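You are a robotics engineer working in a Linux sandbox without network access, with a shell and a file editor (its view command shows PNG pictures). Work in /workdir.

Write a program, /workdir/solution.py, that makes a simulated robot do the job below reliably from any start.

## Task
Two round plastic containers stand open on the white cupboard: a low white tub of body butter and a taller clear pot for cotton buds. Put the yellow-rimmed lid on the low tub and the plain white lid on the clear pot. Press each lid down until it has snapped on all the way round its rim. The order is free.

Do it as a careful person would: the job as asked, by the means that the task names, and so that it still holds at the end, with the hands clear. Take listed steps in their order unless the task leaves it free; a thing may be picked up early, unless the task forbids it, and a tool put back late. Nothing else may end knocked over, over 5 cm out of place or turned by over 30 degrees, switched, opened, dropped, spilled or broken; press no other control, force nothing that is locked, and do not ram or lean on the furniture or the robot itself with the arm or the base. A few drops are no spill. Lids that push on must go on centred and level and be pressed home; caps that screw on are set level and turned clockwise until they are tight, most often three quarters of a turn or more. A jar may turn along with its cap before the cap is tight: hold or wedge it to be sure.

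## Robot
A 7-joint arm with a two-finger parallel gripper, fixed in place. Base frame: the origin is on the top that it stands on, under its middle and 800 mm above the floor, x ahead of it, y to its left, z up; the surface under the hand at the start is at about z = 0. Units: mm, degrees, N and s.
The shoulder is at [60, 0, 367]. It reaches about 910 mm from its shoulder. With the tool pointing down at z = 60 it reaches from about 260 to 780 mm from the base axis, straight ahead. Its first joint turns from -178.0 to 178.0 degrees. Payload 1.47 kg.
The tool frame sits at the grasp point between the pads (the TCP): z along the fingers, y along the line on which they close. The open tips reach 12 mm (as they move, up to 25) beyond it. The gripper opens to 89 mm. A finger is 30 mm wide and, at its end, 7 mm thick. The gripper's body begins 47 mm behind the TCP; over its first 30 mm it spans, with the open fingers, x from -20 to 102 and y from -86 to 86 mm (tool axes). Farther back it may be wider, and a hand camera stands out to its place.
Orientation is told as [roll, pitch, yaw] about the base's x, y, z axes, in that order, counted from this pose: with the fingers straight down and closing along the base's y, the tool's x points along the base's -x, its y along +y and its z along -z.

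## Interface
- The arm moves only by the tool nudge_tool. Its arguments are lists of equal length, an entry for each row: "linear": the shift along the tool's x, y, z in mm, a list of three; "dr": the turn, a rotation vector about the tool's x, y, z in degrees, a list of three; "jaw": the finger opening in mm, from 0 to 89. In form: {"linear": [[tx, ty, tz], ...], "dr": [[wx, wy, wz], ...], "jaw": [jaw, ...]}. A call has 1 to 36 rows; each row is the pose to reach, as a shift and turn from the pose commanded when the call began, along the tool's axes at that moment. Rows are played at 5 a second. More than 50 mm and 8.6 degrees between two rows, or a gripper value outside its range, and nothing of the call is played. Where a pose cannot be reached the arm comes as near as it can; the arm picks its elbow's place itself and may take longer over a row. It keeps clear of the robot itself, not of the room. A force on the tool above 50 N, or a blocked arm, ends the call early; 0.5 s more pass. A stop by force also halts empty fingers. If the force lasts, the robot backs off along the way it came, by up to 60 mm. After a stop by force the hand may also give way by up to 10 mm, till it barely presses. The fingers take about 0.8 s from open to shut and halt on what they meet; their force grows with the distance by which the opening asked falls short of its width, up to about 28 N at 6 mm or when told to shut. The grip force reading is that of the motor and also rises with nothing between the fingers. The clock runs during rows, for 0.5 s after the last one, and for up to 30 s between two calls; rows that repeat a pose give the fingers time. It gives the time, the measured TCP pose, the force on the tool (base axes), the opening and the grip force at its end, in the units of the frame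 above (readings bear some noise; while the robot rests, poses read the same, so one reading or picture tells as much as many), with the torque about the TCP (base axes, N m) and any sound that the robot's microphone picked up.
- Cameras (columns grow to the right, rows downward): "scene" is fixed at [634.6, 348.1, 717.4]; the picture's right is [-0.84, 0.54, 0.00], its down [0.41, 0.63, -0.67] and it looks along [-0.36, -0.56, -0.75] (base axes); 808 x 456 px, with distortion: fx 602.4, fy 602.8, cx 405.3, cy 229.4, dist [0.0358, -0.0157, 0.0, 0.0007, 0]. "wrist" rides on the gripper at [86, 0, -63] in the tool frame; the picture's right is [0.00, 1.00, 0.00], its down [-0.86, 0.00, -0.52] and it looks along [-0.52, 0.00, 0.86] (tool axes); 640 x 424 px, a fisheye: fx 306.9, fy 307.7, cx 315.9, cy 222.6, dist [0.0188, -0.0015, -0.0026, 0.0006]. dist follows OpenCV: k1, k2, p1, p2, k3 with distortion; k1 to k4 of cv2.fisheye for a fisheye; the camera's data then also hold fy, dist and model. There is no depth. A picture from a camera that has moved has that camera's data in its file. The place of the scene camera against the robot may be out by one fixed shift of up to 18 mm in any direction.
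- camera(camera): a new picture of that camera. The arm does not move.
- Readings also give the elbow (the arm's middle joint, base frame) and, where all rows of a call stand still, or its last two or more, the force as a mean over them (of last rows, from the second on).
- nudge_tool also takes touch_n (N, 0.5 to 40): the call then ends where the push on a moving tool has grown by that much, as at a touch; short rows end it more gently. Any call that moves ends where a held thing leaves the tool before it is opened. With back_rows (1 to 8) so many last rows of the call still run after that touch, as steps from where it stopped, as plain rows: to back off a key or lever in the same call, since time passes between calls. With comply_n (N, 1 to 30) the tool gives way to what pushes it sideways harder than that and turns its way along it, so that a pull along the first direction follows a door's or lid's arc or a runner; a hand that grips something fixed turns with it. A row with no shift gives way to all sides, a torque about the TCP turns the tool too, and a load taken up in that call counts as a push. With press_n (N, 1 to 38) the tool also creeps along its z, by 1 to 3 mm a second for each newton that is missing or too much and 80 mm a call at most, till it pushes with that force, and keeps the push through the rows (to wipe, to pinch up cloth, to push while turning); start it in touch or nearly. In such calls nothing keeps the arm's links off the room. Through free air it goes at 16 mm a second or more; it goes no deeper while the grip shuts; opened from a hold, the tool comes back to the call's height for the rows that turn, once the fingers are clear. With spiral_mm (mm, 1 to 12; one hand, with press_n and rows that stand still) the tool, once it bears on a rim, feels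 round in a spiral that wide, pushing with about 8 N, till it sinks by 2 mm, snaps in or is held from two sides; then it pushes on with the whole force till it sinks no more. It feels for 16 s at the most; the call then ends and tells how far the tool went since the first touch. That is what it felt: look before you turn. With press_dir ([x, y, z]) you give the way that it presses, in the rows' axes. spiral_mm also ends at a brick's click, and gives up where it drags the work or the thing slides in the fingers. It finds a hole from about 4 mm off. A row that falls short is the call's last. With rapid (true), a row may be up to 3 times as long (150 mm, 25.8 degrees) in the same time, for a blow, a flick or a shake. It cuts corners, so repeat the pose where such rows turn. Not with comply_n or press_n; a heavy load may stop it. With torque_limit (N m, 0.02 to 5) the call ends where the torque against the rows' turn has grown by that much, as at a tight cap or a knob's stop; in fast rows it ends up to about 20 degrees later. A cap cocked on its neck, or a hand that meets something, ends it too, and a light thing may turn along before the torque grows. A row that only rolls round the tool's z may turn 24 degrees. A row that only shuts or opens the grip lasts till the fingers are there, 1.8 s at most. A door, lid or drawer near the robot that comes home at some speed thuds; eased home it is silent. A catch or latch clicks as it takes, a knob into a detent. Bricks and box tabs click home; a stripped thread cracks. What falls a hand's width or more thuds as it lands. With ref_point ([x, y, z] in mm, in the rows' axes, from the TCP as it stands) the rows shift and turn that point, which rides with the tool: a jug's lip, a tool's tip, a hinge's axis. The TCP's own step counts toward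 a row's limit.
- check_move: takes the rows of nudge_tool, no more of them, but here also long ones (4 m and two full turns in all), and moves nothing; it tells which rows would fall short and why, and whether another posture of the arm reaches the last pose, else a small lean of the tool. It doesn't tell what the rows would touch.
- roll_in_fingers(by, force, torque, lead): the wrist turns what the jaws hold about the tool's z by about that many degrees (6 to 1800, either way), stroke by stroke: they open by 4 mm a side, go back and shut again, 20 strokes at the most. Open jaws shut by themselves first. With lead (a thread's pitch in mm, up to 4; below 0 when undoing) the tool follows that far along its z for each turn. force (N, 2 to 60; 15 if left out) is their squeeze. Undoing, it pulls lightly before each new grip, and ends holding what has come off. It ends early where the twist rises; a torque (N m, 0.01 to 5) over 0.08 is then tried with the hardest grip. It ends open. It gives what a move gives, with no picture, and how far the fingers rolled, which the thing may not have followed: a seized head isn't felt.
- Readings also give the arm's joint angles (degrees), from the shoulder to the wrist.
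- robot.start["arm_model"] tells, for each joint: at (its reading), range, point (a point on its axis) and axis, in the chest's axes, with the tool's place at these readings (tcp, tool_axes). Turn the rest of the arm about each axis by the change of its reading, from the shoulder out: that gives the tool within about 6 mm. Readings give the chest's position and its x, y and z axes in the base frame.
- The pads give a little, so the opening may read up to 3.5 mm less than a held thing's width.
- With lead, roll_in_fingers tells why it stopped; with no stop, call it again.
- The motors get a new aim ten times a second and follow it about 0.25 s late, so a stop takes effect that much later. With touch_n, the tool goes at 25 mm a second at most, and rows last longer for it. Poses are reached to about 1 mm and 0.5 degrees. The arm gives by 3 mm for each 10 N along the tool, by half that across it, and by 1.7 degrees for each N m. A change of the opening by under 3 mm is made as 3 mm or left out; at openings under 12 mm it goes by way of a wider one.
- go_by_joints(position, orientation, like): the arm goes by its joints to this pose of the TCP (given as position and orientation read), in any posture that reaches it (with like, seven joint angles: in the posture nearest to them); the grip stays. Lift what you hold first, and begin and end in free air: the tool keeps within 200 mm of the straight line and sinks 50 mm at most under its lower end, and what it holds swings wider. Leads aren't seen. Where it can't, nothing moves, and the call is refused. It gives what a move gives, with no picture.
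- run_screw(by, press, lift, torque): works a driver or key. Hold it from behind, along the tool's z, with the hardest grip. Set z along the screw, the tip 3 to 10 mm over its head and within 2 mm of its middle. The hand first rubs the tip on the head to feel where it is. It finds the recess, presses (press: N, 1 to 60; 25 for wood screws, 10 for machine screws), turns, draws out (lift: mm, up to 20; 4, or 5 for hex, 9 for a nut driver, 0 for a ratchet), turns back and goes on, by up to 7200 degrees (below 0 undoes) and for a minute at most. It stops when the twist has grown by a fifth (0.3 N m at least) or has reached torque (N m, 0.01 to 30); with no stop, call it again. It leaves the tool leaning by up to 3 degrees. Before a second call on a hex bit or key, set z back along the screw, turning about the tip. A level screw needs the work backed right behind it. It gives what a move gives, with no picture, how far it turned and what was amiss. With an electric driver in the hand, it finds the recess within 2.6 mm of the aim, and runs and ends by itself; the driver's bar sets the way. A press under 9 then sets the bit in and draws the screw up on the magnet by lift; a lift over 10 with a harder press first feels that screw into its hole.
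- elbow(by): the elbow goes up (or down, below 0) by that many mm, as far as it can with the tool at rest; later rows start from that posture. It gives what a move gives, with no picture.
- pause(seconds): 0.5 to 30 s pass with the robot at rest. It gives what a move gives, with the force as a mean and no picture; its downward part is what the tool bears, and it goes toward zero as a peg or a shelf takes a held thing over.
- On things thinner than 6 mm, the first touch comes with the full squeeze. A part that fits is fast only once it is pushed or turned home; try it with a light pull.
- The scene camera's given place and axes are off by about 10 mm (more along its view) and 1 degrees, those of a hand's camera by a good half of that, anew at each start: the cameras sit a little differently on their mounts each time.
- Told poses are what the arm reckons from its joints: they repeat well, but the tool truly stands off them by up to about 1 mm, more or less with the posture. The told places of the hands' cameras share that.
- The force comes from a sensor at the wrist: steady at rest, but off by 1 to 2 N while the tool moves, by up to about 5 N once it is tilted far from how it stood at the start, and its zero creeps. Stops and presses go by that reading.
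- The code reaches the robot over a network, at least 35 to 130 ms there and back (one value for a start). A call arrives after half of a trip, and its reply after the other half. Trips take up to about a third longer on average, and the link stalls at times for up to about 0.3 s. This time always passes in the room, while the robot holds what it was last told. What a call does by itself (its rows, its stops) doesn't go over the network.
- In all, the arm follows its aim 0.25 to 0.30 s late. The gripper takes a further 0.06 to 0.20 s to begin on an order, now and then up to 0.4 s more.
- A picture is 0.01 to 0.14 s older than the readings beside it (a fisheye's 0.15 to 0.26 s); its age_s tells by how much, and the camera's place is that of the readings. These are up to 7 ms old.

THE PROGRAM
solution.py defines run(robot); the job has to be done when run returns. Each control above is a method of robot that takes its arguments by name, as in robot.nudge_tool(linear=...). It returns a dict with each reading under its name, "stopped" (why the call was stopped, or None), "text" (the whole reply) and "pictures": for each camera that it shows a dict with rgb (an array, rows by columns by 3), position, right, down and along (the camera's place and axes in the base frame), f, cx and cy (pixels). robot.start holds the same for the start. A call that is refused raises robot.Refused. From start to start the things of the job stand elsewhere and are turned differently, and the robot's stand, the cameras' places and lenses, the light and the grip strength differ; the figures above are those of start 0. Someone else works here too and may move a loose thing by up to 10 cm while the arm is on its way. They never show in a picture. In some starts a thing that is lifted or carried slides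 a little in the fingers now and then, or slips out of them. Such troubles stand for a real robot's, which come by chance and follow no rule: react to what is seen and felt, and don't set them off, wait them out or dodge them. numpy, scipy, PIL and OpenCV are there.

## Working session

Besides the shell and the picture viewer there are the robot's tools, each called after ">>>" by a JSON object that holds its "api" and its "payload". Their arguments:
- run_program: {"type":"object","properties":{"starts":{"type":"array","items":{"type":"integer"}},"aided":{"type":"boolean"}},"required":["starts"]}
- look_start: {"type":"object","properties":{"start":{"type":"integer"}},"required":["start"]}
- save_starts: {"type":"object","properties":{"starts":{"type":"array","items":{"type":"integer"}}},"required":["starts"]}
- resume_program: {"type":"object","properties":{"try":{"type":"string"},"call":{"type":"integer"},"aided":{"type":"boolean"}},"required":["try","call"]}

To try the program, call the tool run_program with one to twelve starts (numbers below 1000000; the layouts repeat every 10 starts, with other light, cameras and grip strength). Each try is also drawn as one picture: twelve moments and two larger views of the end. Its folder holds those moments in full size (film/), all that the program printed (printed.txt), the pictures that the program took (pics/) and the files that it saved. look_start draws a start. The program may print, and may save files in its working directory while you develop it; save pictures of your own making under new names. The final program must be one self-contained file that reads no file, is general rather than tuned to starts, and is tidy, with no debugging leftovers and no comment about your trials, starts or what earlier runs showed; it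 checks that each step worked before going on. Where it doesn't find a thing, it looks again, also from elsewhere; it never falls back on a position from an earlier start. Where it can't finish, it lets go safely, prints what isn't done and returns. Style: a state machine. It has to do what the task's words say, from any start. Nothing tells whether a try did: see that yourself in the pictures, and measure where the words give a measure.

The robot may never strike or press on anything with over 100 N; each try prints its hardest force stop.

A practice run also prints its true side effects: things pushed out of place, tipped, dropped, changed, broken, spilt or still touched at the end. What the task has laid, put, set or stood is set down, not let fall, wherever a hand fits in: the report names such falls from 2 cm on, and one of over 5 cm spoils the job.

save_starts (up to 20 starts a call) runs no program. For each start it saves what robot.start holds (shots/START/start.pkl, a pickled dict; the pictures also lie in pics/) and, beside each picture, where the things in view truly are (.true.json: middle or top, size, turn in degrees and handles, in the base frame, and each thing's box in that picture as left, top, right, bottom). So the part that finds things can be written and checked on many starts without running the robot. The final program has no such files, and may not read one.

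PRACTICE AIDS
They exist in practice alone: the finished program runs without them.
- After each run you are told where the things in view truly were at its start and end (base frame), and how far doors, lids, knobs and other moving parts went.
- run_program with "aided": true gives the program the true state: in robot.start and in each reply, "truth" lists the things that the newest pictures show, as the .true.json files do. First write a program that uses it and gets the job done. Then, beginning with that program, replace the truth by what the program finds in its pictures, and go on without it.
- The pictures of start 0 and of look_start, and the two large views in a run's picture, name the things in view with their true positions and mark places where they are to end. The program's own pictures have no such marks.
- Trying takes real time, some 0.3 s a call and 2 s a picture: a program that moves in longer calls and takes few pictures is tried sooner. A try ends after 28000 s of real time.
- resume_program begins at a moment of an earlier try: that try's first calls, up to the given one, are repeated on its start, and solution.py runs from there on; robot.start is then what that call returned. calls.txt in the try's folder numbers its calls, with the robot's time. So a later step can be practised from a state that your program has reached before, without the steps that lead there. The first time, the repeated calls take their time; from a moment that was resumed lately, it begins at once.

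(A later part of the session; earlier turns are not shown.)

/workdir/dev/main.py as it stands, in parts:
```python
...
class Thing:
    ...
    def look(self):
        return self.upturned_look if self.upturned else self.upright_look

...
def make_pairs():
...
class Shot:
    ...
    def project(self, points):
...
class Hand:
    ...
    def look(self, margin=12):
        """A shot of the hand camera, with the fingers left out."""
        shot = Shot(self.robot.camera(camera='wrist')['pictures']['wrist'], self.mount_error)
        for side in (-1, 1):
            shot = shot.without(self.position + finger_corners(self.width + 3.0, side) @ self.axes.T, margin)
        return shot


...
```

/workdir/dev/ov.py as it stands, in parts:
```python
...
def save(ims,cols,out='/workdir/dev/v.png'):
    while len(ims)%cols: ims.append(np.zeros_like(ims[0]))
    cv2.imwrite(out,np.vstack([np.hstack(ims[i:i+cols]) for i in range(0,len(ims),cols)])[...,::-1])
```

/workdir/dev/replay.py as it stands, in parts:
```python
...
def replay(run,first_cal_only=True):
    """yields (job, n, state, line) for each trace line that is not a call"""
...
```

```bash
cd /workdir && sed -n 420,1100p dev/main.py
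```

```text
            parts = [((shot.project(thing.placed(points)) - pixels) * normal).sum(1) * weight
                     for shot, thing, (points, pixels, normal, weight, _) in matches]
            return np.concatenate(parts + [0.3 * trial / spread])

        change = least_squares(misfit, change, loss='cauchy', f_scale=reach / 4, max_nfev=8).x
    apply(change)
    return change


def locate(shots, thing, reaches=(5, 3, 2, 1.5)):
    """Refines the place of a thing at its known height, and gives its support."""
    centre = thing.centre

    def apply(change):
        thing.centre = centre + [*change, 0.0]

    fit(shots, [thing], apply, np.full(2, 10.0), reaches)
    return support(shots, thing)


def locate_freely(shots, thing):
    """Lets a located thing also rise and tilt, if that fits clearly better, and gives its support."""
    centre, axes, level = thing.centre, thing.axes, support(shots, thing)

    def apply(change):
        thing.centre, thing.axes = centre + change[:3], turned([*change[3:], 0.0]) @ axes

    fit(shots, [thing], apply, np.full(5, 6.0), (8, 5, 3, 2, 1.5))
    if support(shots, thing) < level + 0.05:
        apply(np.zeros(5))
    return support(shots, thing)


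def calibrate(shots, things, reaches=(3, 2, 1.5)):
    """Refines the hand camera's seat on its mount together with the places of the things."""
    mount_error = shots[0].mount_error
    centres, mount = [thing.centre for thing in things], mount_error.copy()

    def apply(change):
        mount_error[:] = mount + change[:6]
        for thing, centre, shift in zip(things, centres, change[6:].reshape(-1, 2)):
            thing.centre = centre + [*shift, 0.0]

    fit(shots, things, apply, np.array([4.0] * 3 + [0.6] * 3 + [10.0] * 2 * len(things)), reaches)


def ring_score(shots, grid, radius):
    """For each point of a level grid: how well the edges round it form a circle of this radius."""
    step = grid[1, 0, 0] - grid[0, 0, 0]
    run = np.arange(-round(radius / step) - 4, round(radius / step) + 5) * step
    offset = run[:, None] + 1j * run
    ring = np.exp(-0.5 * ((np.abs(offset) - radius) / step) ** 2)
    ring /= ring.sum()
    edges, views = 0.0, 0.0
    for shot in shots:
        pixels = shot.project(grid)
        seen = cv2.erode((sample(shot.clear, pixels) > 0.99).astype(np.float32), np.ones((3, 3), np.uint8))
        slopes = [dx + 1j * dy for dx, dy in (np.gradient(sample(image, pixels)) for image in (shot.light, shot.warmth))]
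        edges = edges + seen * sum(s**2 for s in slopes) / (sum(np.abs(s)**2 for s in slopes) + 0.025**2)
        views = views + seen
    total = fftconvolve(edges, ring * np.exp(-2j * np.angle(offset)), 'same').real
    return total / np.maximum(fftconvolve(views, ring, 'same'), 0.5 * len(shots))


def level_guesses(shots, thing, around, span, heights, taken):
    """Copies of a thing, level at these heights and away from the places `taken`, where edges form its circles."""
    grid = plane(around, span, 2.0, 0.0)
    circles = (thing.look.foot, thing.look.shoulder) if thing.tall else (thing.look.shoulder,)
    for z in heights:
        score = sum(ring_score(shots, grid + (z + up) * UP, radius) for radius, up, _ in circles)
        for place in taken:
            score[np.linalg.norm(grid - place * FLAT, axis=2) < 40] = -1
        for _ in range(4):
            place = grid.reshape(-1, 3)[score.argmax()]
            score[np.linalg.norm(grid - place, axis=2) < 12] = -1
            yield replace(thing, centre=place + z * UP, axes=np.eye(3))


def leaning_guesses(lid, boxes):
    """Copies of a lid that stand on the top and lean on one of the containers."""
    for box, side, tilt in itertools.product(boxes, np.arange(0.0, 360.0, 20.0), (30.0, 50.0, 70.0)):
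        run, rise = lid.radius * heading(tilt)[:2]
        out = box.radius + min(box.height, 2 * rise) * run / rise - run
        yield replace(lid, centre=box.centre + out * heading(side) + rise * UP, axes=turned(tilt * heading(side + 90)))


def ranked(shots, guesses):
    """The guesses, each moved to fit, with the best first."""
    return sorted(guesses, key=lambda guess: -locate(shots, guess, (4, 2, 1.5)))


def adopt(shots, thing, guess):
    """Gives a thing the pose of a guess if the shots bear it out, else no place. Tells which."""
    thing.centre = guess.centre if support(shots, guess) >= guess.look.proof else None
    thing.axes, thing.upturned = guess.axes, guess.upturned
    return thing.centre is not None


def search(shots, thing, around, span, heights, taken=()):
    """Looks for a thing that is upright and level at one of these heights. Tells whether it is there."""
    guesses = level_guesses(shots, replace(thing, upturned=False), around, span, heights, taken)
    return adopt(shots, thing, ranked(shots, guesses)[0])


def search_strayed(shots, lid, around, span, boxes, taken):
    """Looks for a lid that may lie either way up: on the top, perched on a container or leaning on one."""
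    heights, guesses = [0.0] + [box.height - 3.0 for box in boxes], []
    for side in (replace(lid, upturned=False), replace(lid, upturned=True)):
        guesses += ranked(shots, level_guesses(shots, side, around, span, heights, taken))[:3]
        guesses += ranked(shots, leaning_guesses(side, [box for box in boxes if box.centre is not None]))[:4]
    return adopt(shots, lid, max(guesses, key=lambda guess: locate_freely(shots, guess)))


# ---------------------------------------------------------------- moving

class Hand:
    """The arm and its gripper, driven in the base frame."""

    def __init__(self, robot):
        self.robot = robot
        self.jaw = OPEN
        self.mount_error = np.zeros(6)
        self.heard_snap = False
        self.note(robot.start)
        self.goal = self.pose  # the commanded pose, from which rows are counted

    def note(self, reply):
        self.position = np.array(reply['position'], float)
        self.axes = Rotation.from_euler('xyz', reply['orientation'], degrees=True).as_matrix() @ TOOL_DOWN
        self.width = reply['width']
        self.wrist_roll = reply['joint angles'][-1]
        self.stopped = reply.get('stopped')
        self.heard_snap |= 'snap' in str(reply.get('heard'))

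    @property
    def pose(self):
        return self.position, self.axes

    def arrive(self, reply, goal):
        """Takes in the reply to a move. Tells whether the move came to its end without a stop."""
        self.note(reply)
        self.goal = self.pose if self.stopped or np.linalg.norm(self.position - goal[0]) > 2.0 else goal
        return not self.stopped

    def play(self, poses, **options):
        """Goes through these poses. Tells whether it came to their end without a stop."""
        for first in range(0, len(poses), 36):
            rows, (position, axes) = poses[first:first + 36], self.goal
            reply = self.robot.nudge_tool(linear=[(axes.T @ (p - position)).tolist() for p, _ in rows],
                                          dr=[turn_between(axes, a).tolist() for _, a in rows],
                                          jaw=[self.jaw] * len(rows), **options)
            if not self.arrive(reply, rows[-1]):
                return False
        return True

    def shifted(self, shift):
        return self.goal[0] + shift, self.goal[1]

    def follow(self, poses, **options):
        """Goes through poses in free air and comes to rest."""
        if not self.play(poses + poses[-1:] * 2, **options):
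            raise Hindered(self.stopped)

    def descend(self, position, axes):
        self.follow(glide(self.goal, (position, axes), 5.0), touch_n=GUARD_N)
        if np.linalg.norm(self.position - position) > 4.0:
            raise Hindered('the place is out of reach')

    def feel_down(self, distance, step, force):
        """Sinks slowly. Tells whether it touched something on the way."""
        return not self.play(glide(self.goal, self.shifted(-distance * UP), step), touch_n=force)

    def rise(self, distance):
        self.follow(glide(self.goal, self.shifted(distance * UP), 15.0))

    def rise_to(self, z):
        if z > self.position[2]:
            self.rise(z - self.position[2])

    def set_jaw(self, opening):
        self.jaw = opening
        self.play([self.goal])

    def push_down(self, force):
        """Presses down and lets off again, on a slant against the arm's outward give. Gives the height reached."""
        way = -UP - GIVE_SLANT * heading(azimuth(self.position))
        way /= np.linalg.norm(way)
        self.play([self.goal] * 8, press_n=force, press_dir=(self.axes.T @ way).tolist())
        height = self.position[2]
        self.follow(glide(self.goal, self.shifted(-(0.6 * force + 5.0) * way), 4.0))
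        self.goal = self.pose
        return height

    def swing_to(self, position, axes, postures):
        """Goes to a pose by the joints, so as to work on in the first of these postures that has a way to it."""
        orientation = Rotation.from_matrix(axes @ TOOL_DOWN).as_euler('xyz', degrees=True)
        for joints in postures:
            try:
                reply = self.robot.go_by_joints(position=position.tolist(), orientation=orientation.tolist(), like=joints)
            except self.robot.Refused:
                continue
            if not self.arrive(reply, (position, axes)):
                raise Hindered(self.stopped)
            return
        raise Hindered('the arm finds no way there')

    def look(self, margin=12):
        """A shot of the hand camera, with the fingers left out."""
        shot = Shot(self.robot.camera(camera='wrist')['pictures']['wrist'], self.mount_error)
        for side in (-1, 1):
            shot = shot.without(self.position + finger_corners(self.width + 3.0, side) @ self.axes.T, margin)
        return shot


# ---------------------------------------------------------------- the job

class Job:
    """A state machine: each state is a method that gives the name of the next state."""

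    def __init__(self, robot):
        self.robot = robot
        self.hand = Hand(robot)
        self.linkage = Linkage(robot.start)
        self.pairs = make_pairs()
        self.waiting = list(self.pairs)
        self.pair = None
        self.begun = {}
        self.wall = None
        self.middle = None   # of the work area
        self.ahead = None    # the facing from which the hand turns to either side
        self.facing = None
        self.views = []      # the shots of the last survey
        self.calibrated = False
        self.spots = []      # places known to be on the cupboard's top
        self.grip = None     # the held lid's shift, roll and pitch in the tool's axes
        self.misses = 0

    def run(self):
        state = 'orient'
        while state != 'report':
            self.begun[state] = self.begun.get(state, 0) + 1
            if self.begun[state] > PATIENCE.get(state, math.inf):
                state = 'give_up'
            try:
                state = getattr(self, state)()
            except (Hindered, self.robot.Refused) as trouble:
                print(f'Hindered in step {state}: {trouble}')
                state = 'report' if state in ('orient', 'give_up') else 'recover'
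        self.report()

    # ------------------------------------------------------------ states

    def orient(self):
        """Finds the yellow lid and the wall, which tell where the work area is."""
        hand = self.hand
        shots = [Shot(picture) for picture in self.robot.start['pictures'].values()]
        for _ in range(4):
            self.middle = spot_yellow_ring(shots)
            self.wall = None if self.middle is None else find_wall(shots, self.middle)
            if self.wall:
                break
            hand.follow(glide(hand.goal, (hand.position, hand.axes @ turned(-math.copysign(90, hand.wrist_roll) * UP)), 30))
            shots = [hand.look(), Shot(self.robot.camera(camera='scene')['pictures']['scene'])]
        else:
            print('The yellow-rimmed lid on the cupboard was not found.')
            return 'report'
        self.ahead = azimuth(self.middle) + np.clip(wrap(self.wall.angle - azimuth(self.middle)), -120, 120)
        return 'next_lid'

    def next_lid(self):
        self.begun, self.misses = {}, 0
        self.pair = self.waiting.pop(0) if self.waiting else None
        return 'survey' if self.pair else 'report'

    def survey(self):
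        """Finds all things afresh, from several places, and from further ones if one is missing."""
        self.views = []
        for views in (SURVEY_VIEWS, FURTHER_VIEWS):
            for view in views:
                self.travel(self.viewpoint(*view))
                self.views.append(self.look_past_lid())
                if not self.spots:
                    self.wall = find_wall(self.views, self.middle) or self.wall
            if self.find_things():
                if self.grip is not None:
                    return 'aim'
                return 'inspect' if self.lid_is_on_top() and (self.pair.seated or self.pair.snapped) else 'pick'
        return 'survey' if self.begun['survey'] < 2 else 'give_up'

    def pick(self):
        """Grips the lid across its rim and lifts it."""
        hand, lid = self.hand, self.pair.lid
        # Both fingers are to meet a tilted lid at the same height.
        facing = self.roomiest(lambda f: [self.gripping_pose(f)], self.things_but(lid),
                               cost=lambda f: 60.0 * abs(lid.axes[:, 2] @ heading(f + 90)))
        position, axes = self.gripping_pose(facing)
        self.come_over(position, axes, TRAVEL_Z + 25.0)
        shots = [hand.look()]
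        if locate(shots, lid) < 0.8 * lid.look.proof:
            return 'survey'
        hand.descend(*self.gripping_pose(facing, 22.0))
        shots.append(hand.look())
        if lid.tilt < AWRY and locate(shots[-1:], lid) < 0.7 * lid.look.proof:
            return 'survey'
        if not self.calibrated and not self.pair.strayed:
            calibrate(self.views + shots, self.things_but())
            locate(shots[-1:], lid)
        self.calibrated = True
        hand.descend(*self.gripping_pose(facing))
        self.take_hold()
        hand.rise(12.0)
        return 'aim'

    def aim(self):
        """Carries the lid over its container, and measures both from close by."""
        hand, lid, box = self.hand, self.pair.lid, self.pair.box
        if box.centre is None or not self.lid_is_held_well():
            return 'put_down'
        self.facing = self.roomiest(lambda f: [self.hook_pose(f, out, -self.pair.depth, tilt)
                                               for out, tilt in ((self.run_up(), HOOK_TILT), (0.0, 0.0))],
                                    self.things_but(lid, box))
        position, axes = self.hook_pose(self.facing, 0.0, 0.0, 0.0)
        self.come_over(position, axes)
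        for close in (False, True):
            if close:
                hand.descend(*self.hook_pose(self.facing, 0.0, 28.0 + self.tips_below_lid(), 0.0))
            shot = hand.look(margin=1)
< truncated lines 328-340 >
...[self.hook_pose(self.facing, -2.0 - 1.5 * s, low, HOOK_TILT * (1 - s)) for s in np.linspace(0, 1, 9)[1:]]
        swung = hand.play(glide(hand.goal, beside, 1.8) + glide(beside, snug, 1.5) + swing, touch_n=GUARD_N)
        landed = not swung or hand.feel_down(pair.depth - pair.hook_depth + 5.0, step=0.5, force=2.0)
        if hand.heard_snap or landed and self.see_held_lid(hand.look(margin=1)) and self.lid_lies_home():
            return 'release'
        hand.rise(30.0)
        self.misses += 1
        return 'aim' if self.misses < 5 else 'put_down'

    def release(self):
        self.place_held_lid()
        self.let_go()
        self.pair.seated, self.pair.strayed = True, False
        return 'inspect'

    def inspect(self):
        """Checks from above that the lid lies on its container, before and after pressing."""
        hand, pair, lid = self.hand, self.pair, self.pair.lid
        self.facing = self.roomiest(lambda f: [self.pressing_pose(lid.centre, f)], self.things_but(lid, pair.box))
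        position, axes = self.pressing_pose(lid.centre, self.facing)
        self.come_over(position, axes, position[2] + 65.0)
        shots = [hand.look()]
        hand.descend(position + 35.0 * UP, axes)
        if not search(shots + [hand.look()], lid, lid.centre, 60.0, (pair.seat_z,)):
            return 'survey'
        pair.box.centre = lid.centre * FLAT
        pair.done = pair.pressed_home
        return 'withdraw' if pair.done else 'press' if pair.seated or pair.snapped else 'pick'

    def press(self):
        """Presses the lid's middle until it snaps, then its rim all the way round, and feels whether it is level."""
        hand, pair = self.hand, self.pair
        hand.set_jaw(SHUT)
        heights = []
        for offset in [np.zeros(3), *(18.0 * heading(self.facing + np.arange(45.0, 360.0, 90.0)))]:
            position, axes = self.pressing_pose(pair.lid.centre + offset, self.facing)
            for force in PRESS_N:
                hand.descend(position + UP, axes)
                height = hand.push_down(force) - position[2]
                if height < -8.0:
                    raise Hindered('the lid is not under the fingers')
                pair.snapped |= hand.heard_snap
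                if pair.snapped:
                    break
            heights.append(height)
        hand.rise(20.0)
        hand.set_jaw(OPEN)
        pair.seated = max(heights) < 0.0
        pair.pressed_home = pair.snapped and np.ptp(heights[1:]) < 1.5
        return 'inspect'

    def withdraw(self):
        self.hand.rise_to(TRAVEL_Z)
        self.hand.heard_snap = False
        return 'next_lid'

    def put_down(self):
        """Sets the held lid on a free part of the top, to take it anew."""
        self.set_lid_aside()
        return 'turn_over' if self.pair.lid.upturned else 'survey'

    def turn_over(self):
        """Takes the upturned lid with the hand leaning back, stands it on its edge and tips it forward."""
        hand, lid = self.hand, self.pair.lid
        hand.rise(60.0)
        if not search_strayed([hand.look()], lid, lid.centre, 40.0, [], ()) or not lid.upturned:
            return 'survey'
        taking, standing = self.turning_poses(lid.centre * FLAT)
        self.come_over(*taking)
        hand.descend(*taking)
        self.take_hold()
        self.come_over(*standing, TRAVEL_Z + 25.0)
        self.lower_lid(*standing)
        forward = hand.axes[:, 0] * FLAT / np.linalg.norm(hand.axes[:2, 0])
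        hand.play(glide(hand.goal, hand.shifted(25.0 * forward - 9.0 * UP), 3.0), touch_n=20.0)
        self.let_go()
        return 'survey'

    def recover(self):
        """Gets clear after a hindrance, and sees whether the lid is still held."""
        self.pair.seated = False
        self.pair.snapped |= self.hand.heard_snap
        self.hand.rise_to(min(TRAVEL_Z, self.hand.position[2] + 25.0))
        if not self.holding():
            self.let_go()
        return 'survey'

    def give_up(self):
        """Leaves this lid safely and turns to the next."""
        try:
            if self.holding():
                self.set_lid_aside()
        except Hindered:
            self.hand.feel_down(self.hand.position[2], step=2.0, force=GUARD_N)
        self.let_go()
        return self.withdraw()

    def report(self):
        for pair in self.pairs:
            print(f"{'Done' if pair.done else 'Not done'}: {pair.lid.name} snapped on {pair.box.name}.")

    # ------------------------------------------------------------ finding things

    def viewpoint(self, along, out, turn):
        """The pose for one view of a survey. A held lid is kept low."""
        normal, sideways = heading(self.wall.angle), heading(self.wall.angle - 90)
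        outwards = sideways if sideways @ self.middle > 0 else -sideways
        position = self.middle + (out - self.wall.distance(self.middle)) * normal + along * outwards
        return position + (SURVEY_Z if self.grip is None else TRAVEL_Z) * UP, tool_axes(self.ahead + turn)

    def look_past_lid(self):
        shot = self.hand.look()
        if self.grip is None:
            return shot
        self.place_held_lid()
        return shot.without(self.pair.lid.hull(), margin=25)

    def find_things(self):
        """Finds the things in the survey's shots. Tells whether the lid and container in hand are known."""
        shots, yellow = self.views, self.pairs[0].lid
        if not self.spots:
            yellow.centre = spot_yellow_ring(shots)
            if yellow.centre is None:
                return False
            calibrate(shots, [yellow], (12, 8, 5, 3, 2))
        taken = []
        for pair in self.pairs:
            if pair is self.pair and self.grip is not None:
                continue
            if pair.strayed:
                search_strayed(shots, pair.lid, self.middle, WORK_SPAN, [other.box for other in self.pairs], taken)
            else:
                search(shots, pair.lid, self.middle, WORK_SPAN, (0.0, pair.seat_z), taken)
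            if pair.lid.centre is not None:
                taken.append(pair.lid.centre)
                shots = [shot.without(pair.lid.hull()) for shot in shots]
        for pair in self.pairs:
            if self.lid_is_on_top(pair):
                pair.box.centre = pair.lid.centre * FLAT
            elif search(shots, pair.box, self.middle, WORK_SPAN, (0.0,), taken):
                taken.append(pair.box.centre)
        if taken and not self.spots:
            calibrate(self.views, self.things_but())
            self.wall = find_wall(self.views, self.middle) or self.wall
            self.spots = [thing.centre for thing in self.things_but()]
        lid, box = self.pair.lid, self.pair.box
        return lid.centre is not None and (box.centre is not None or lid.tilt > AWRY)  # a leaning lid may hide it

    def things_but(self, *left_out):
        things = [thing for pair in self.pairs for thing in (pair.lid, pair.box)]
        return [thing for thing in things if thing.centre is not None and thing not in left_out]

    def lid_is_on_top(self, pair=None):
        pair = pair or self.pair
        held = pair is self.pair and self.grip is not None
        return not held and pair.lid.centre is not None and abs(pair.lid.centre[2] - pair.box.height) < 12.0

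    def lid_lies_home(self):
        """Whether the lid is level, with its skirt down over the container's rim."""
        lid = self.pair.lid
        return lid.tilt < 3.0 and -3.5 < lid.centre[2] - self.pair.seat_z < 0.55 * self.pair.depth

    # ------------------------------------------------------------ the held lid

    def holding(self):
        return self.grip is not None and self.hand.width > 2 * self.pair.lid.radius - 6.0

    def take_hold(self):
        """Closes the fingers on the lid and notes how it sits in them."""
        hand, pair, lid = self.hand, self.pair, self.pair.lid
        hand.set_jaw(HOLD)
        if abs(hand.width - 2 * lid.radius) > 5.0:
            raise Hindered('the lid is not between the fingers')
        down = -lid.axes[:, 2] @ hand.axes
        self.grip = np.array([*(lid.centre - hand.position) @ hand.axes, 0.0, math.degrees(math.atan2(down[0], down[2]))])
        pair.seated = pair.snapped = pair.pressed_home = hand.heard_snap = False
        self.misses = 0

    def lid_is_held_well(self):
        return not self.pair.lid.upturned and abs(self.grip[0]) < 12.0 and abs(self.grip[4]) < AWRY

    def place_held_lid(self):
        position, axes = self.hand.pose
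        self.pair.lid.centre = position + axes @ self.grip[:3]
        self.pair.lid.axes = axes @ turned([*self.grip[3:], 0.0]) @ TOOL_DOWN

    def see_held_lid(self, shot):
        """Measures how the lid sits in the fingers, also after it has slid. Tells whether it is seen."""
        if not self.holding():
            raise Hindered('the lid has left the fingers')
        lid, known, found = self.pair.lid, self.grip, []
        for pitch, x, z in itertools.product((0, -12, 12), (0, -7, 7), (0, -7, 6, -14, -21)):
            guess = known + [x, 0, z, 0, pitch]

            def apply(change):
                self.grip = guess + change
                self.place_held_lid()

            fit([shot], [lid], apply, np.array([6.0, 1.5, 6.0, 0.5, 8.0]), (10, 6, 3, 2, 1.5))
            found.append((support([shot], lid), self.grip))
            if found[-1][0] > 0.8:
                break
        best, grip = max(found, key=lambda entry: entry[0])
        self.grip = grip if best > 0.65 else known
        self.place_held_lid()
        return best > 0.65

    def tips_below_lid(self):
        return max(0.0, tip_reach(self.hand.width) - self.grip[2] + FINGER_HALF_WIDTH * abs(math.radians(self.grip[4])))

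    def run_up(self):
        """How far outside the rim the hook comes down: fingertips that stand out must pass beside it."""
        tight = self.pair.lid.radius - self.pair.box.radius < 3.0
        return 27.0 if tight and self.tips_below_lid() > 1.0 else 3.0

    def hook_pose(self, facing, out, up, tilt):
        """The tool's pose that lowers the lid's side `facing` by `tilt`, and has it this far outside and over the rim."""
        pair, lid_axes = self.pair, tool_axes(facing, tilt)
        hook = pair.box.centre + (pair.bore + out) * heading(facing) + (pair.box.height + up) * UP
        axes = lid_axes @ turned([*self.grip[3:], 0.0]).T
        return hook - pair.bore * lid_axes[:, 0] - axes @ self.grip[:3], axes

    def let_go(self):
        self.hand.set_jaw(OPEN)
        self.grip, self.pair.strayed = None, True

    def lower_lid(self, position, axes):
        """Goes down towards a pose until the lid or the fingers meet the top."""
        radius = self.pair.lid.radius
        self.hand.descend(position + (radius + 10.0) * UP, axes)
        self.hand.feel_down(radius + 16.0, step=1.5, force=GUARD_N)

    def set_lid_aside(self):
        lid, spot = self.pair.lid, self.free_spot()
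        position = spot + tip_reach(self.hand.width) * UP
        axes = tool_axes(self.roomiest(lambda f: [(position, tool_axes(f))], self.things_but(lid)))
        self.come_over(position, axes)
        self.lower_lid(position, axes)
        self.let_go()
        lid.centre, lid.axes = spot, np.eye(3)

    # ------------------------------------------------------------ keeping clear

    def gripping_pose(self, facing, up=0.0):
        """The tool's pose in which the fingertips close just above the lid's lower face, or higher by `up`."""
        lid = self.pair.lid
        middle = lid.placed(lid.height / 2 * UP)
        below = lid.height / 2 - 2.0 + 6.0 * math.sin(math.radians(lid.tilt))
        return middle + (tip_reach(73.0) - below + up) * UP, tool_axes(facing)

    def turning_poses(self, centre):
        """The tool's poses that take a lid here and stand it on its edge, both with the wrist leant off the wall."""
        others, corner = self.things_but(self.pair.lid), np.array([-FINGER_HALF_WIDTH, 0.0, tip_reach(73.0)])

        def leaning(place, facing, lean):
            choices = [tool_axes(facing + turn, lean) for turn in sorted(range(-40, 41, 10), key=abs)]
            poses = [(place - axes @ corner, axes) for axes in choices]
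            return max(poses, key=lambda pose: min(20.0, self.clearance([pose], others)))

        on_edge = centre + self.pair.lid.radius * UP - 30.0 * heading(self.wall.angle)
        return leaning(centre + 1.5 * UP, self.wall.angle + 180, -BACK_LEAN), leaning(on_edge, self.wall.angle, FORE_LEAN)

    def pressing_pose(self, centre, facing):
        """The tool's pose in which the shut fingertips touch a lid's top here, or as near as the wall lets them."""
        position, axes = centre + (self.pair.lid.height + tip_reach(SHUT)) * UP, tool_axes(facing)
        return position + max(0.0, 7.0 - self.wall.room(position, axes)) * heading(self.wall.angle), axes

    def clearance(self, poses, others):
        """The least gap between the hand in these poses and the wall or the other things."""
        gaps = [thing.gap(position + HAND_SKIN @ axes.T) for position, axes in poses for thing in others]
        return min(gaps + [self.wall.room(*pose) for pose in poses])

    def roomiest(self, poses_for, others, cost=lambda facing: 0.0):
        """The facing whose poses keep best clear of the wall, of other things and of the wrist's stops."""
        def merit(facing):
            poses = poses_for(facing)
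            wound = abs(facing - self.ahead + wrap(self.ahead - azimuth(poses[0][0])))
            strain = 0.02 * abs(facing - self.ahead) + max(0.0, wound - 112.0)
            return min(25.0, self.clearance(poses, others)) - strain - cost(facing)

        return max(self.ahead + np.arange(-85.0, 86.0, 5.0), key=merit)

    def free_spot(self):
        """A place on the top with room to lay the lid down, and to turn it over if need be."""
        others = self.things_but(self.pair.lid)

        def room(spot):
            gaps = [self.wall.distance(spot) - 70.0] + [thing.gap(spot[None]) for thing in others]
            return min(self.clearance(self.turning_poses(spot), others) + 60.0, *gaps)

        return max((np.mean(three, axis=0) for three in itertools.combinations_with_replacement(self.spots, 3)), key=room)

    def come_over(self, position, axes, z=TRAVEL_Z):
        self.travel((position * FLAT + z * UP, axes), (position, axes))

    def travel(self, pose, *later):
        """Goes to a pose: upright, over all things and off the wall, in a posture that also suits the `later` poses."""
        hand = self.hand
        start, end = ((self.wall.staging_point(position), upright(axes)) for position, axes in (hand.goal, pose))
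        risen = hand.goal[0] * FLAT + start[0][2] * UP, hand.goal[1]
        hand.follow(glide(hand.goal, risen, 20.0) + glide(risen, start, 20.0))
        hand.swing_to(*end, self.linkage.postures(self.wall, end, *later))
        hand.follow(glide(hand.goal, pose, 15.0))


def run(robot):
    Job(robot).run()
```

```bash
cd /workdir && sed -n 744,764p dev/main.py; cat dev/shim.py dev/inject_flip.py dev/replay.py dev/ov.py; ls runs | tail -12
```

```text
            if close:
                hand.descend(*self.hook_pose(self.facing, 0.0, 28.0 + self.tips_below_lid(), 0.0))
            shot = hand.look(margin=1)
            if not (self.see_held_lid(shot) and self.lid_is_held_well()):
                return 'put_down'
            if locate([shot.without(lid.hull())], box) < box.look.proof:
                return 'survey'
        return 'seat'

    def seat(self):
        """Hooks the tilted lid's low side over the rim, draws it snug, swings it level and lowers it."""
        hand, pair = self.hand, self.pair
        out, low = self.run_up(), -pair.hook_depth
        hand.descend(*self.hook_pose(self.facing, out, 8.0 + self.tips_below_lid(), HOOK_TILT))
        beside, snug = (self.hook_pose(self.facing, o, low, HOOK_TILT) for o in (out, -2.0))
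        swing = [self.hook_pose(self.facing, -2.0 - 1.5 * s, low, HOOK_TILT * (1 - s)) for s in np.linspace(0, 1, 9)[1:]]
        swung = hand.play(glide(hand.goal, beside, 1.8) + glide(beside, snug, 1.5) + swing, touch_n=GUARD_N)
        landed = not swung or hand.feel_down(pair.depth - pair.hook_depth + 5.0, step=0.5, force=2.0)
        if hand.heard_snap or landed and self.see_held_lid(hand.look(margin=1)) and self.lid_lies_home():
            return 'release'
        hand.rise(30.0)


# ---- development shim: logs every call ----
import pickle as _pickle, sys as _sys, traceback as _tb
_run = run
np.set_printoptions(precision=1, suppress=True, linewidth=200)
_NAMES = ('lid', 'cotton bud pot cap', 'body butter jar', 'cotton bud pot')
class _Spy:
    def __init__(s, robot):
        s._r = robot; s.start = robot.start; s.Refused = robot.Refused; s.log = [('start', {}, robot.start, '')]
    def __getattr__(s, name):
        def call(**kw):
            f = _sys._getframe(1); who = []
            while f and f.f_code.co_name != 'run':
                if f.f_code.co_name not in ('w', 'play', 'follow'): who.append(f.f_code.co_name)
                f = f.f_back
            try:
                r = getattr(s._r, name)(**kw)
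            except s.Refused as e:
                print('   .', name, 'REFUSED', str(e)[:200]); raise
            s.log.append((name, kw, {k: v for k, v in r.items()}, '<'.join(who)))
            if name == 'camera':
                print(f'   . #{len(s.log)-1} camera', ' '.join(f"{t['name'][-3:]}{[int(v) for v in t['centre']]}/{t['tilt']}" for t in r.get('truth') or [] if isinstance(t, dict) and t.get('name') in _NAMES))
            elif 'position' in r:
                print(f"   . #{len(s.log)-1} {(who or [''])[0][:9]:9s} t{r['time']:.0f}", r['position'], r['orientation'], 'F', [round(v, 1) for v in r.get('mean force', r['wrist_force'])], 'w', r['width'], ('STOP ' + r['stopped'][:60]) if r['stopped'] else '', r.get('heard') or '', _arm(r))
            return r
        return call
_job = []
_init = Job.__init__
def _newinit(self, robot): _init(self, robot); _job.append(self)
Job.__init__ = _newinit
def _arm(r):
    j = _job[0]
    if not j.wall: return ''
    b = j.linkage.shape(np.array(r['joint angles']))[2]; b = np.linspace(*b, 4)
    return 'tw%.0f rail%.0f' % (r['joint angles'][2], (np.hypot(j.wall.distance(b) - 55, b[:, 2] - 524) - 53).min())
_states = []
def _wrap_state(name):
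    f = getattr(Job, name)
    def w(self):
        print('STATE', name); _states.append(name); return f(self)
    setattr(Job, name, w)
for _n in 'orient survey pick aim seat release inspect press put_down turn_over recover give_up'.split(): _wrap_state(_n)
def _wrap_fn(name, show, owner=None):
    f = getattr(owner, name) if owner else globals()[name]
    def w(*a, **k):
        r = f(*a, **k)
        if _sys._getframe(1).f_code.co_name not in ('<lambda>', 'room'): print('  ', name, show(r, *a))
        return r
    setattr(owner, name, w) if owner else globals().__setitem__(name, w)
_wrap_fn('locate', lambda r, shots, t, *a: f'{t.name[4:]} {t.centre} sup {r:.2f}')
_wrap_fn('locate_freely', lambda r, shots, t, *a: f'{t.name[4:]} {t.centre} tilt {t.tilt:.1f} sup {r:.2f}')
_wrap_fn('search', lambda r, shots, t, *a: f'{t.name[4:]} {t.centre} sup {support(shots, t) if r else 0:.2f}')
_wrap_fn('search_strayed', lambda r, shots, t, *a: f'{t.name[4:]} {t.centre} tilt {t.tilt:.0f} upturned {t.upturned} sup {support(shots, t) if r else 0:.2f}')
_wrap_fn('calibrate', lambda r, shots, *a: f'{np.round(shots[0].mount_error, 2).tolist()}')
_wrap_fn('see_held_lid', lambda r, j, shot: f'{r} grip {j.grip} at {j.pair.lid.centre} tilt {j.pair.lid.tilt:.1f} sup {support([shot], j.pair.lid):.2f}', Job)
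_wrap_fn('roomiest', lambda r, j, pf, others: f'{r:.0f} wall {j.wall.angle:.1f} room {j.clearance(pf(r), []):.0f} things {j.clearance(pf(r), others):.0f}', Job)
def run(robot):
    out = _sys.stdout; _sys.stdout = open('trace.txt', 'w')
    spy = _Spy(robot)
    try:
        _run(spy)
    except Exception:
        _tb.print_exc(file=_sys.stdout)
    finally:
        _pickle.dump(spy.log, open('log.pkl', 'wb'))
        _sys.stdout.close(); _sys.stdout = out
        print(' '.join(s[:4] for s in _states), '| rail', min(int(l.split('rail')[-1]) for l in open('trace.txt') if ' rail' in l), '| t', [r['time'] for _, _, r, _ in spy.log if 'time' in r][-1])
        print('\n'.join([l.rstrip()[:120] for l in open('trace.txt') if not l.startswith(('  ', 'STATE'))][-4:]))


# ---- development only: turns each lid upside down first ----
_did = set(); _lie = []
_aim, _strayed = Job.aim, search_strayed
def _aim2(j):
    if j.pair.lid.name not in _did:
        _did.add(j.pair.lid.name); _lie.append(1); j.pair.lid.upturned = True; print('INJECT flip')
    return _aim(j)
def search_strayed(shots, lid, *a):
    r = _strayed(shots, lid, *a)
    if _lie: _lie.pop(); lid.upturned = True
    return r
Job.aim = _aim2
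import sys,pickle,re; sys.path.insert(0,'/workdir/dev')
from main import *
from ov import overlay,save
np.set_printoptions(precision=1,suppress=True,linewidth=170)
class R:
    Refused=KeyError
    def camera(s,camera): return s.r
def replay(run,first_cal_only=True):
    """yields (job, n, state, line) for each trace line that is not a call"""
    log=pickle.load(open(f'/workdir/runs/{run}/log.pkl','rb')); r=R(); r.start=log[0][2]; j=Job(r); n=0; h=j.hand; state=''; j.truth={}; cal=0; j.log=log
    for l in open(f'/workdir/runs/{run}/trace.txt'):
        m=re.match(r'   \. #(\d+)',l)
        if m:
            n=int(m.group(1))
            if log[n][0]=='camera':
                r.r=log[n][2]
                for t in r.r.get('truth') or []:
                    if isinstance(t,dict): j.truth[t['name']]=t
            else: h.note(log[n][2])
        elif l.startswith('STATE'): state=l.split()[1]
        elif l.startswith('   calibrate'):
            cal+=1
            if cal<=3 or not first_cal_only: h.mount_error[:]=eval(l[12:])
        yield j,n,state,l
import sys,pickle; sys.path.insert(0,'/workdir/dev')
from main import *
def overlay(shot,things,crop=130,zoom=3):
    img=shot.lens['rgb'].copy(); c=shot.project(things[0].centre[None])[0].astype(int)
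    img=cv2.resize(img,None,fx=zoom,fy=zoom,interpolation=cv2.INTER_CUBIC)
    for t in things:
        pts,pix,n,w,off=edges_near(shot,t,2.5)
        for p,ww,o in zip(shot.project(t.placed(pts)),w,off):
            cv2.circle(img,tuple(((p+0.5)*zoom-0.5).round().astype(int)),1,(0,255,0) if ww>0.5 and abs(o)<1.2 else (255,0,0),-1)
    img=cv2.copyMakeBorder(img,crop*zoom,crop*zoom,crop*zoom,crop*zoom,cv2.BORDER_CONSTANT)
    return img[c[1]*zoom:(c[1]+2*crop)*zoom,c[0]*zoom:(c[0]+2*crop)*zoom]
def save(ims,cols,out='/workdir/dev/v.png'):
    while len(ims)%cols: ims.append(np.zeros_like(ims[0]))
    cv2.imwrite(out,np.vstack([np.hstack(ims[i:i+cols]) for i in range(0,len(ims),cols)])[...,::-1])
020_start1003
020_start1004
020_start1005
020_start1006
020_start1007
020_start1008
020_start1009
021_start1006
022_start1006
023_start1006
024_start1006
025_start1006
```

```bash
cd /workdir && cat dev/inject.py dev/brief.py dev/ed.py; ls runs/025_start1006 runs/025_start1006/pics | head -30; ls runs/025_start1006/pics | wc -l
```

```text
# ---- development only: rehearses mishaps ----
_POS = {20: [452.4, -97.5, 274.4], 21: [487.7, 217.2, 275.9], 22: [391.0, -13.2, 361.8], 23: [462.3, 24.9, 336.0], 24: [662.7, -54.6, 277.3], 25: [230.3, 458.4, 326.5], 26: [664.5, 28.1, 277.8], 27: [372.6, 161.1, 320.8], 28: [339.7, -164.6, 348.3], 29: [361.7, 148.1, 345.9], 30: [462.6, 20.6, 301.1], 31: [445.8, 193.3, 350.7], 32: [460.6, -46.4, 301.8], 33: [405.9, 242.8, 359.6], 34: [662.8, -54.0, 278.3], 35: [531.7, 378.7, 277.7], 36: [457.6, -71.7, 293.3], 37: [544.7, -68.0, 278.6], 38: [660.9, -73.3, 278.8], 39: [280.7, -154.2, 337.2]}
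_PLAN = {20: 'midway', 21: 'high', 22: 'close', 23: 'box80', 24: 'lid60', 25: 'box12', 26: 'aside', 27: 'hook', 28: 'box80', 29: 'offside'}
_did = set()
def _mode(j):
    s = min(_POS, key=lambda s: np.linalg.norm(np.subtract(_POS[s], j.robot.start['position'])))
    return _PLAN.get(s)
def _once(j, mode):
    k = (mode, j.pair.lid.name)
    if _mode(j) != mode or k in _did: return False
    _did.add(k); print('INJECT', mode); return True
def _drop(j):
    j.hand.set_jaw(OPEN); j.hand.set_jaw(HOLD)
_aim, _seat, _pick = Job.aim, Job.seat, Job.pick
def _aim2(j):
    if _once(j, 'midway'):
        j.travel(((j.hand.position + j.pair.box.centre) / 2 * FLAT + TRAVEL_Z * UP, j.hand.axes @ turned([0, 8, 0]))); _drop(j)
    if _once(j, 'high'):
        j.travel((j.pair.box.centre + [3, 4, TRAVEL_Z], j.hand.axes)); _drop(j)
    if _once(j, 'offside'):
        j.travel((j.pair.box.centre + [-25, 14, TRAVEL_Z], j.hand.axes)); _drop(j)
    if _once(j, 'box80'): j.pair.box.centre = j.pair.box.centre + [-50, 60, 0]
    if _once(j, 'box12'): j.pair.box.centre = j.pair.box.centre + [9, 8, 0]
    if _once(j, 'aside'): return 'put_down'
    return _aim(j)
def _seat2(j):
    if _once(j, 'close'): _drop(j)
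    if _once(j, 'hook'):
        j.hand.descend(*j.hook_pose(j.facing, 3.0, 8.0, HOOK_TILT)); _drop(j)
    return _seat(j)
def _pick2(j):
    if _once(j, 'lid60'): j.pair.lid.centre = j.pair.lid.centre + [40, 45, 0]
    return _pick(j)
Job.aim, Job.seat, Job.pick = _aim2, _seat2, _pick2
import sys,re
run=sys.argv[1]; a,b=int(sys.argv[2]),int(sys.argv[3]); n=0; last=None
for l in open(f'/workdir/runs/{run}/trace.txt'):
    m=re.match(r'   \. #(\d+)',l)
    if m: n=int(m.group(1))
    if not a<=n<=b or 'roomiest' in l: continue
    l=l.rstrip().replace('   . ','').replace(', ',',')
    if ' camera' in l:
        t=dict(re.findall(r'(\w+)(\[.*?\]/\d+)',l)); last=last or {}
        ch={k:v for k,v in t.items() if last.get(k)!=v}; last.update(t)
        if ch: print('     #%d'%n,' '.join(k+v for k,v in ch.items()))
    elif m:
        if 'STOP' in l or 'thud' in l or 'snap' in l: print('    ',re.sub(r'stopped in |the force on the tool changed by as much.*? ','',l)[:130])
    elif l.startswith('STATE'): print(l[6:],'#%d'%n)
    else: print(l[:120])
class Ed:
    def __init__(s,p='/workdir/dev/main.py'): s.p=p; s.t=open(p).read()
    def sub(s,a,b):
        assert s.t.count(a)==1,(a,s.t.count(a)); s.t=s.t.replace(a,b)
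    def between(s,a,b,new):
        assert s.t.count(a)==1,(a,s.t.count(a)); i=s.t.index(a); j=s.t.index(b,i); s.t=s.t[:i]+new+s.t[j:]
    def __enter__(s): return s
    def __exit__(s,e,*a):
        if e is None: open(s.p,'w').write(s.t)
runs/025_start1006:
calls.txt
film
film.png
log.pkl
pics
printed.txt
solution.py
trace.txt

runs/025_start1006/pics:
000_scene.json
000_scene.png
000_wrist.json
000_wrist.png
005_wrist.json
005_wrist.png
010_wrist.json
010_wrist.png
015_wrist.json
015_wrist.png
020_wrist.json
020_wrist.png
025_wrist.json
025_wrist.png
028_wrist.json
028_wrist.png
042_wrist.json
042_wrist.png
065_wrist.json
254
```

```bash
cd /workdir && cp dev/main.py dev/main_v4.py && cp dev/main.py solution.py && python dev/brief.py 025_start1006 180 330 | grep -v '^   locate' | head -70
```

```text
INJECT flip
aim #182
put_down #182
     #187 feel_down t386 [451.3,-0.6,19.7] [0.0,-0.1,-88.9] F [0.4,0.0,1.0] w 73.5 STOP row 33:   tw-9 rail86
turn_over #188
     #190 jar[619,99,25]/0 pot[648,4,46]/0 cap[451,-1,6]/0 lid[619,99,48]/0
   search_strayed white lid [451.6  -0.8   0. ] tilt 0 upturned False sup 0.86
     #200 feel_down t428 [451.9,-7.1,42.5] [0.1,-39.8,-90.1] F [0.8,-0.3,2.0] w 74.1 STOP row 33:   tw-13 rail137
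survey #202
     #206 cap[452,13,6]/180
   search yellow-rimmed lid [619.   98.5  44.8] sup 0.90
   search_strayed white lid [452.4  11.9  -3. ] tilt 2 upturned False sup 0.75
   search clear pot [649.1   3.3   0. ] sup 0.47
pick #218
survey #224
   search yellow-rimmed lid [619.   98.6  44.8] sup 0.90
   search_strayed white lid [452.4  12.1  -2.7] tilt 3 upturned False sup 0.74
   search clear pot [649.    3.3   0. ] sup 0.47
pick #240
aim #249
     #253 cap[649,6,133]/177
   see_held_lid True grip [ 2.9  1.2 15.9  1.1  2.1] at [650.4   6.3 128.9] tilt 1.5 sup 0.79
     #255 cap[647,2,125]/177
   see_held_lid True grip [ 4.2  1.4 15.5  1.6  2.5] at [648.3   4.  121.7] tilt 0.4 sup 0.82
seat #255
     #257 seat      t529 [646.2,30.9,111.4] [1.8,-14.7,-89.2] F [0.8,0.4,2.7] w 74.1 STOP row 13:   tw-23 rail135
     #258 pot[647,3,46]/0 cap[647,30,99]/165
   see_held_lid True grip [ 2.5  0.9 17.   0.2  0.8] at [647.6  29.   94.3] tilt 14.0 sup 0.92
aim #259
     #263 cap[647,4,133]/179
   see_held_lid True grip [  0.9   0.7  -5.    0.1 -36.2] at [648.1   2.6 150.4] tilt 37.0 sup 0.87
put_down #263
     #268 feel_down t552 [451.4,-0.1,18.2] [0.0,0.1,-89.1] F [0.2,0.5,0.5] w 74.1 STOP row 34:   tw-9 rail86
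survey #269
     #273 cap[451,2,6]/180
   search yellow-rimmed lid [619.1  98.6  44.8] sup 0.89
   search_strayed white lid [451.9   0.8  -2.8] tilt 2 upturned False sup 0.71
   search clear pot [648.7   2.6   0. ] sup 0.46
pick #285
aim #294
     #298 cap[649,5,133]/177
   see_held_lid True grip [ 3.   1.  16.1  1.2  1.8] at [650.1   5.7 129. ] tilt 1.5 sup 0.78
     #300 cap[647,1,125]/178
   see_held_lid True grip [  1.    0.7  -4.8   1.1 -35.3] at [647.    0.7 142. ] tilt 37.0 sup 0.85
put_down #300
     #305 feel_down t622 [451.5,-0.1,18.2] [0.0,-0.2,-88.8] F [0.0,0.5,0.6] w 74.1 STOP row 35:   tw-9 rail86
survey #306
     #310 cap[451,2,6]/180
   search yellow-rimmed lid [619.2  98.3  44.8] sup 0.89
   search_strayed white lid [451.7   0.5  -3.1] tilt 2 upturned False sup 0.74
   search clear pot [648.8   2.4   0. ] sup 0.46
pick #322
```

```bash
cd /workdir/dev && cat > up1.py <<'EOF'
from replay import *
shots={}
for j,n,st,l in replay('025_start1006'):
    if ' camera' in l and n in (190,206,211,216,218,222,224,243,245,246,247,248,249) or (' camera' in l and 200<n<250):
        shots[n]=(j.hand.look(),dict(j.truth)); print(n,st,j.hand.position,j.truth['cotton bud pot cap']['centre'],j.truth['cotton bud pot cap']['tilt'])
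    if n>250: break
ims=[]
for n,(s,tr) in shots.items():
    t=make_pairs()[1].lid; c=tr['cotton bud pot cap']; t.centre=np.array([*c['centre'][:2],0.]); t.upturned=c['tilt']>90
    p=s.project(t.centre[None])[0].astype(int); 
    if not(0<p[0]<640 and 0<p[1]<424): continue
    d=np.linalg.norm(s.origin-t.centre); cr=int(307*55/d)
    img=cv2.copyMakeBorder(s.lens['rgb'],cr,cr,cr,cr,cv2.BORDER_CONSTANT)[p[1]:p[1]+2*cr,p[0]:p[0]+2*cr]
    img=cv2.resize(img,(330,330),interpolation=cv2.INTER_CUBIC).astype(np.float32)
    m=np.median(img); img=np.clip((img-m)*2.5+150,0,255).astype(np.uint8)
    cv2.putText(img,str(n),(5,20),0,0.6,(255,0,0),1); ims.append(img)
save(ims,4)
EOF
python up1.py
```

```text
190 turn_over [450.4  -0.4  79.5] [451.0, -1.0, 6.0] 0
206 survey [333.9 104.3 289.9] [452.0, 13.0, 6.0] 180
210 survey [524.1 103.7 289.9] [452.0, 13.0, 6.0] 180
214 survey [524.3  -6.  289.7] [452.0, 13.0, 6.0] 180
218 survey [333.7  -6.3 290.2] [452.0, 13.0, 6.0] 180
222 pick [452.7  11.8 170.2] [452.0, 13.0, 6.0] 180
224 pick [451.7  12.4  38.9] [452.0, 13.0, 6.0] 180
228 survey [333.7 104.2 289.8] [452.0, 13.0, 6.0] 180
232 survey [523.8 104.3 289.8] [452.0, 13.0, 6.0] 180
236 survey [523.8  -5.6 289.9] [452.0, 13.0, 6.0] 180
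240 survey [333.9  -5.9 290.4] [452.0, 13.0, 6.0] 180
244 pick [452.1  12.2 170.4] [452.0, 13.0, 6.0] 180
246 pick [453.4  12.1  39.3] [452.0, 13.0, 6.0] 180
```

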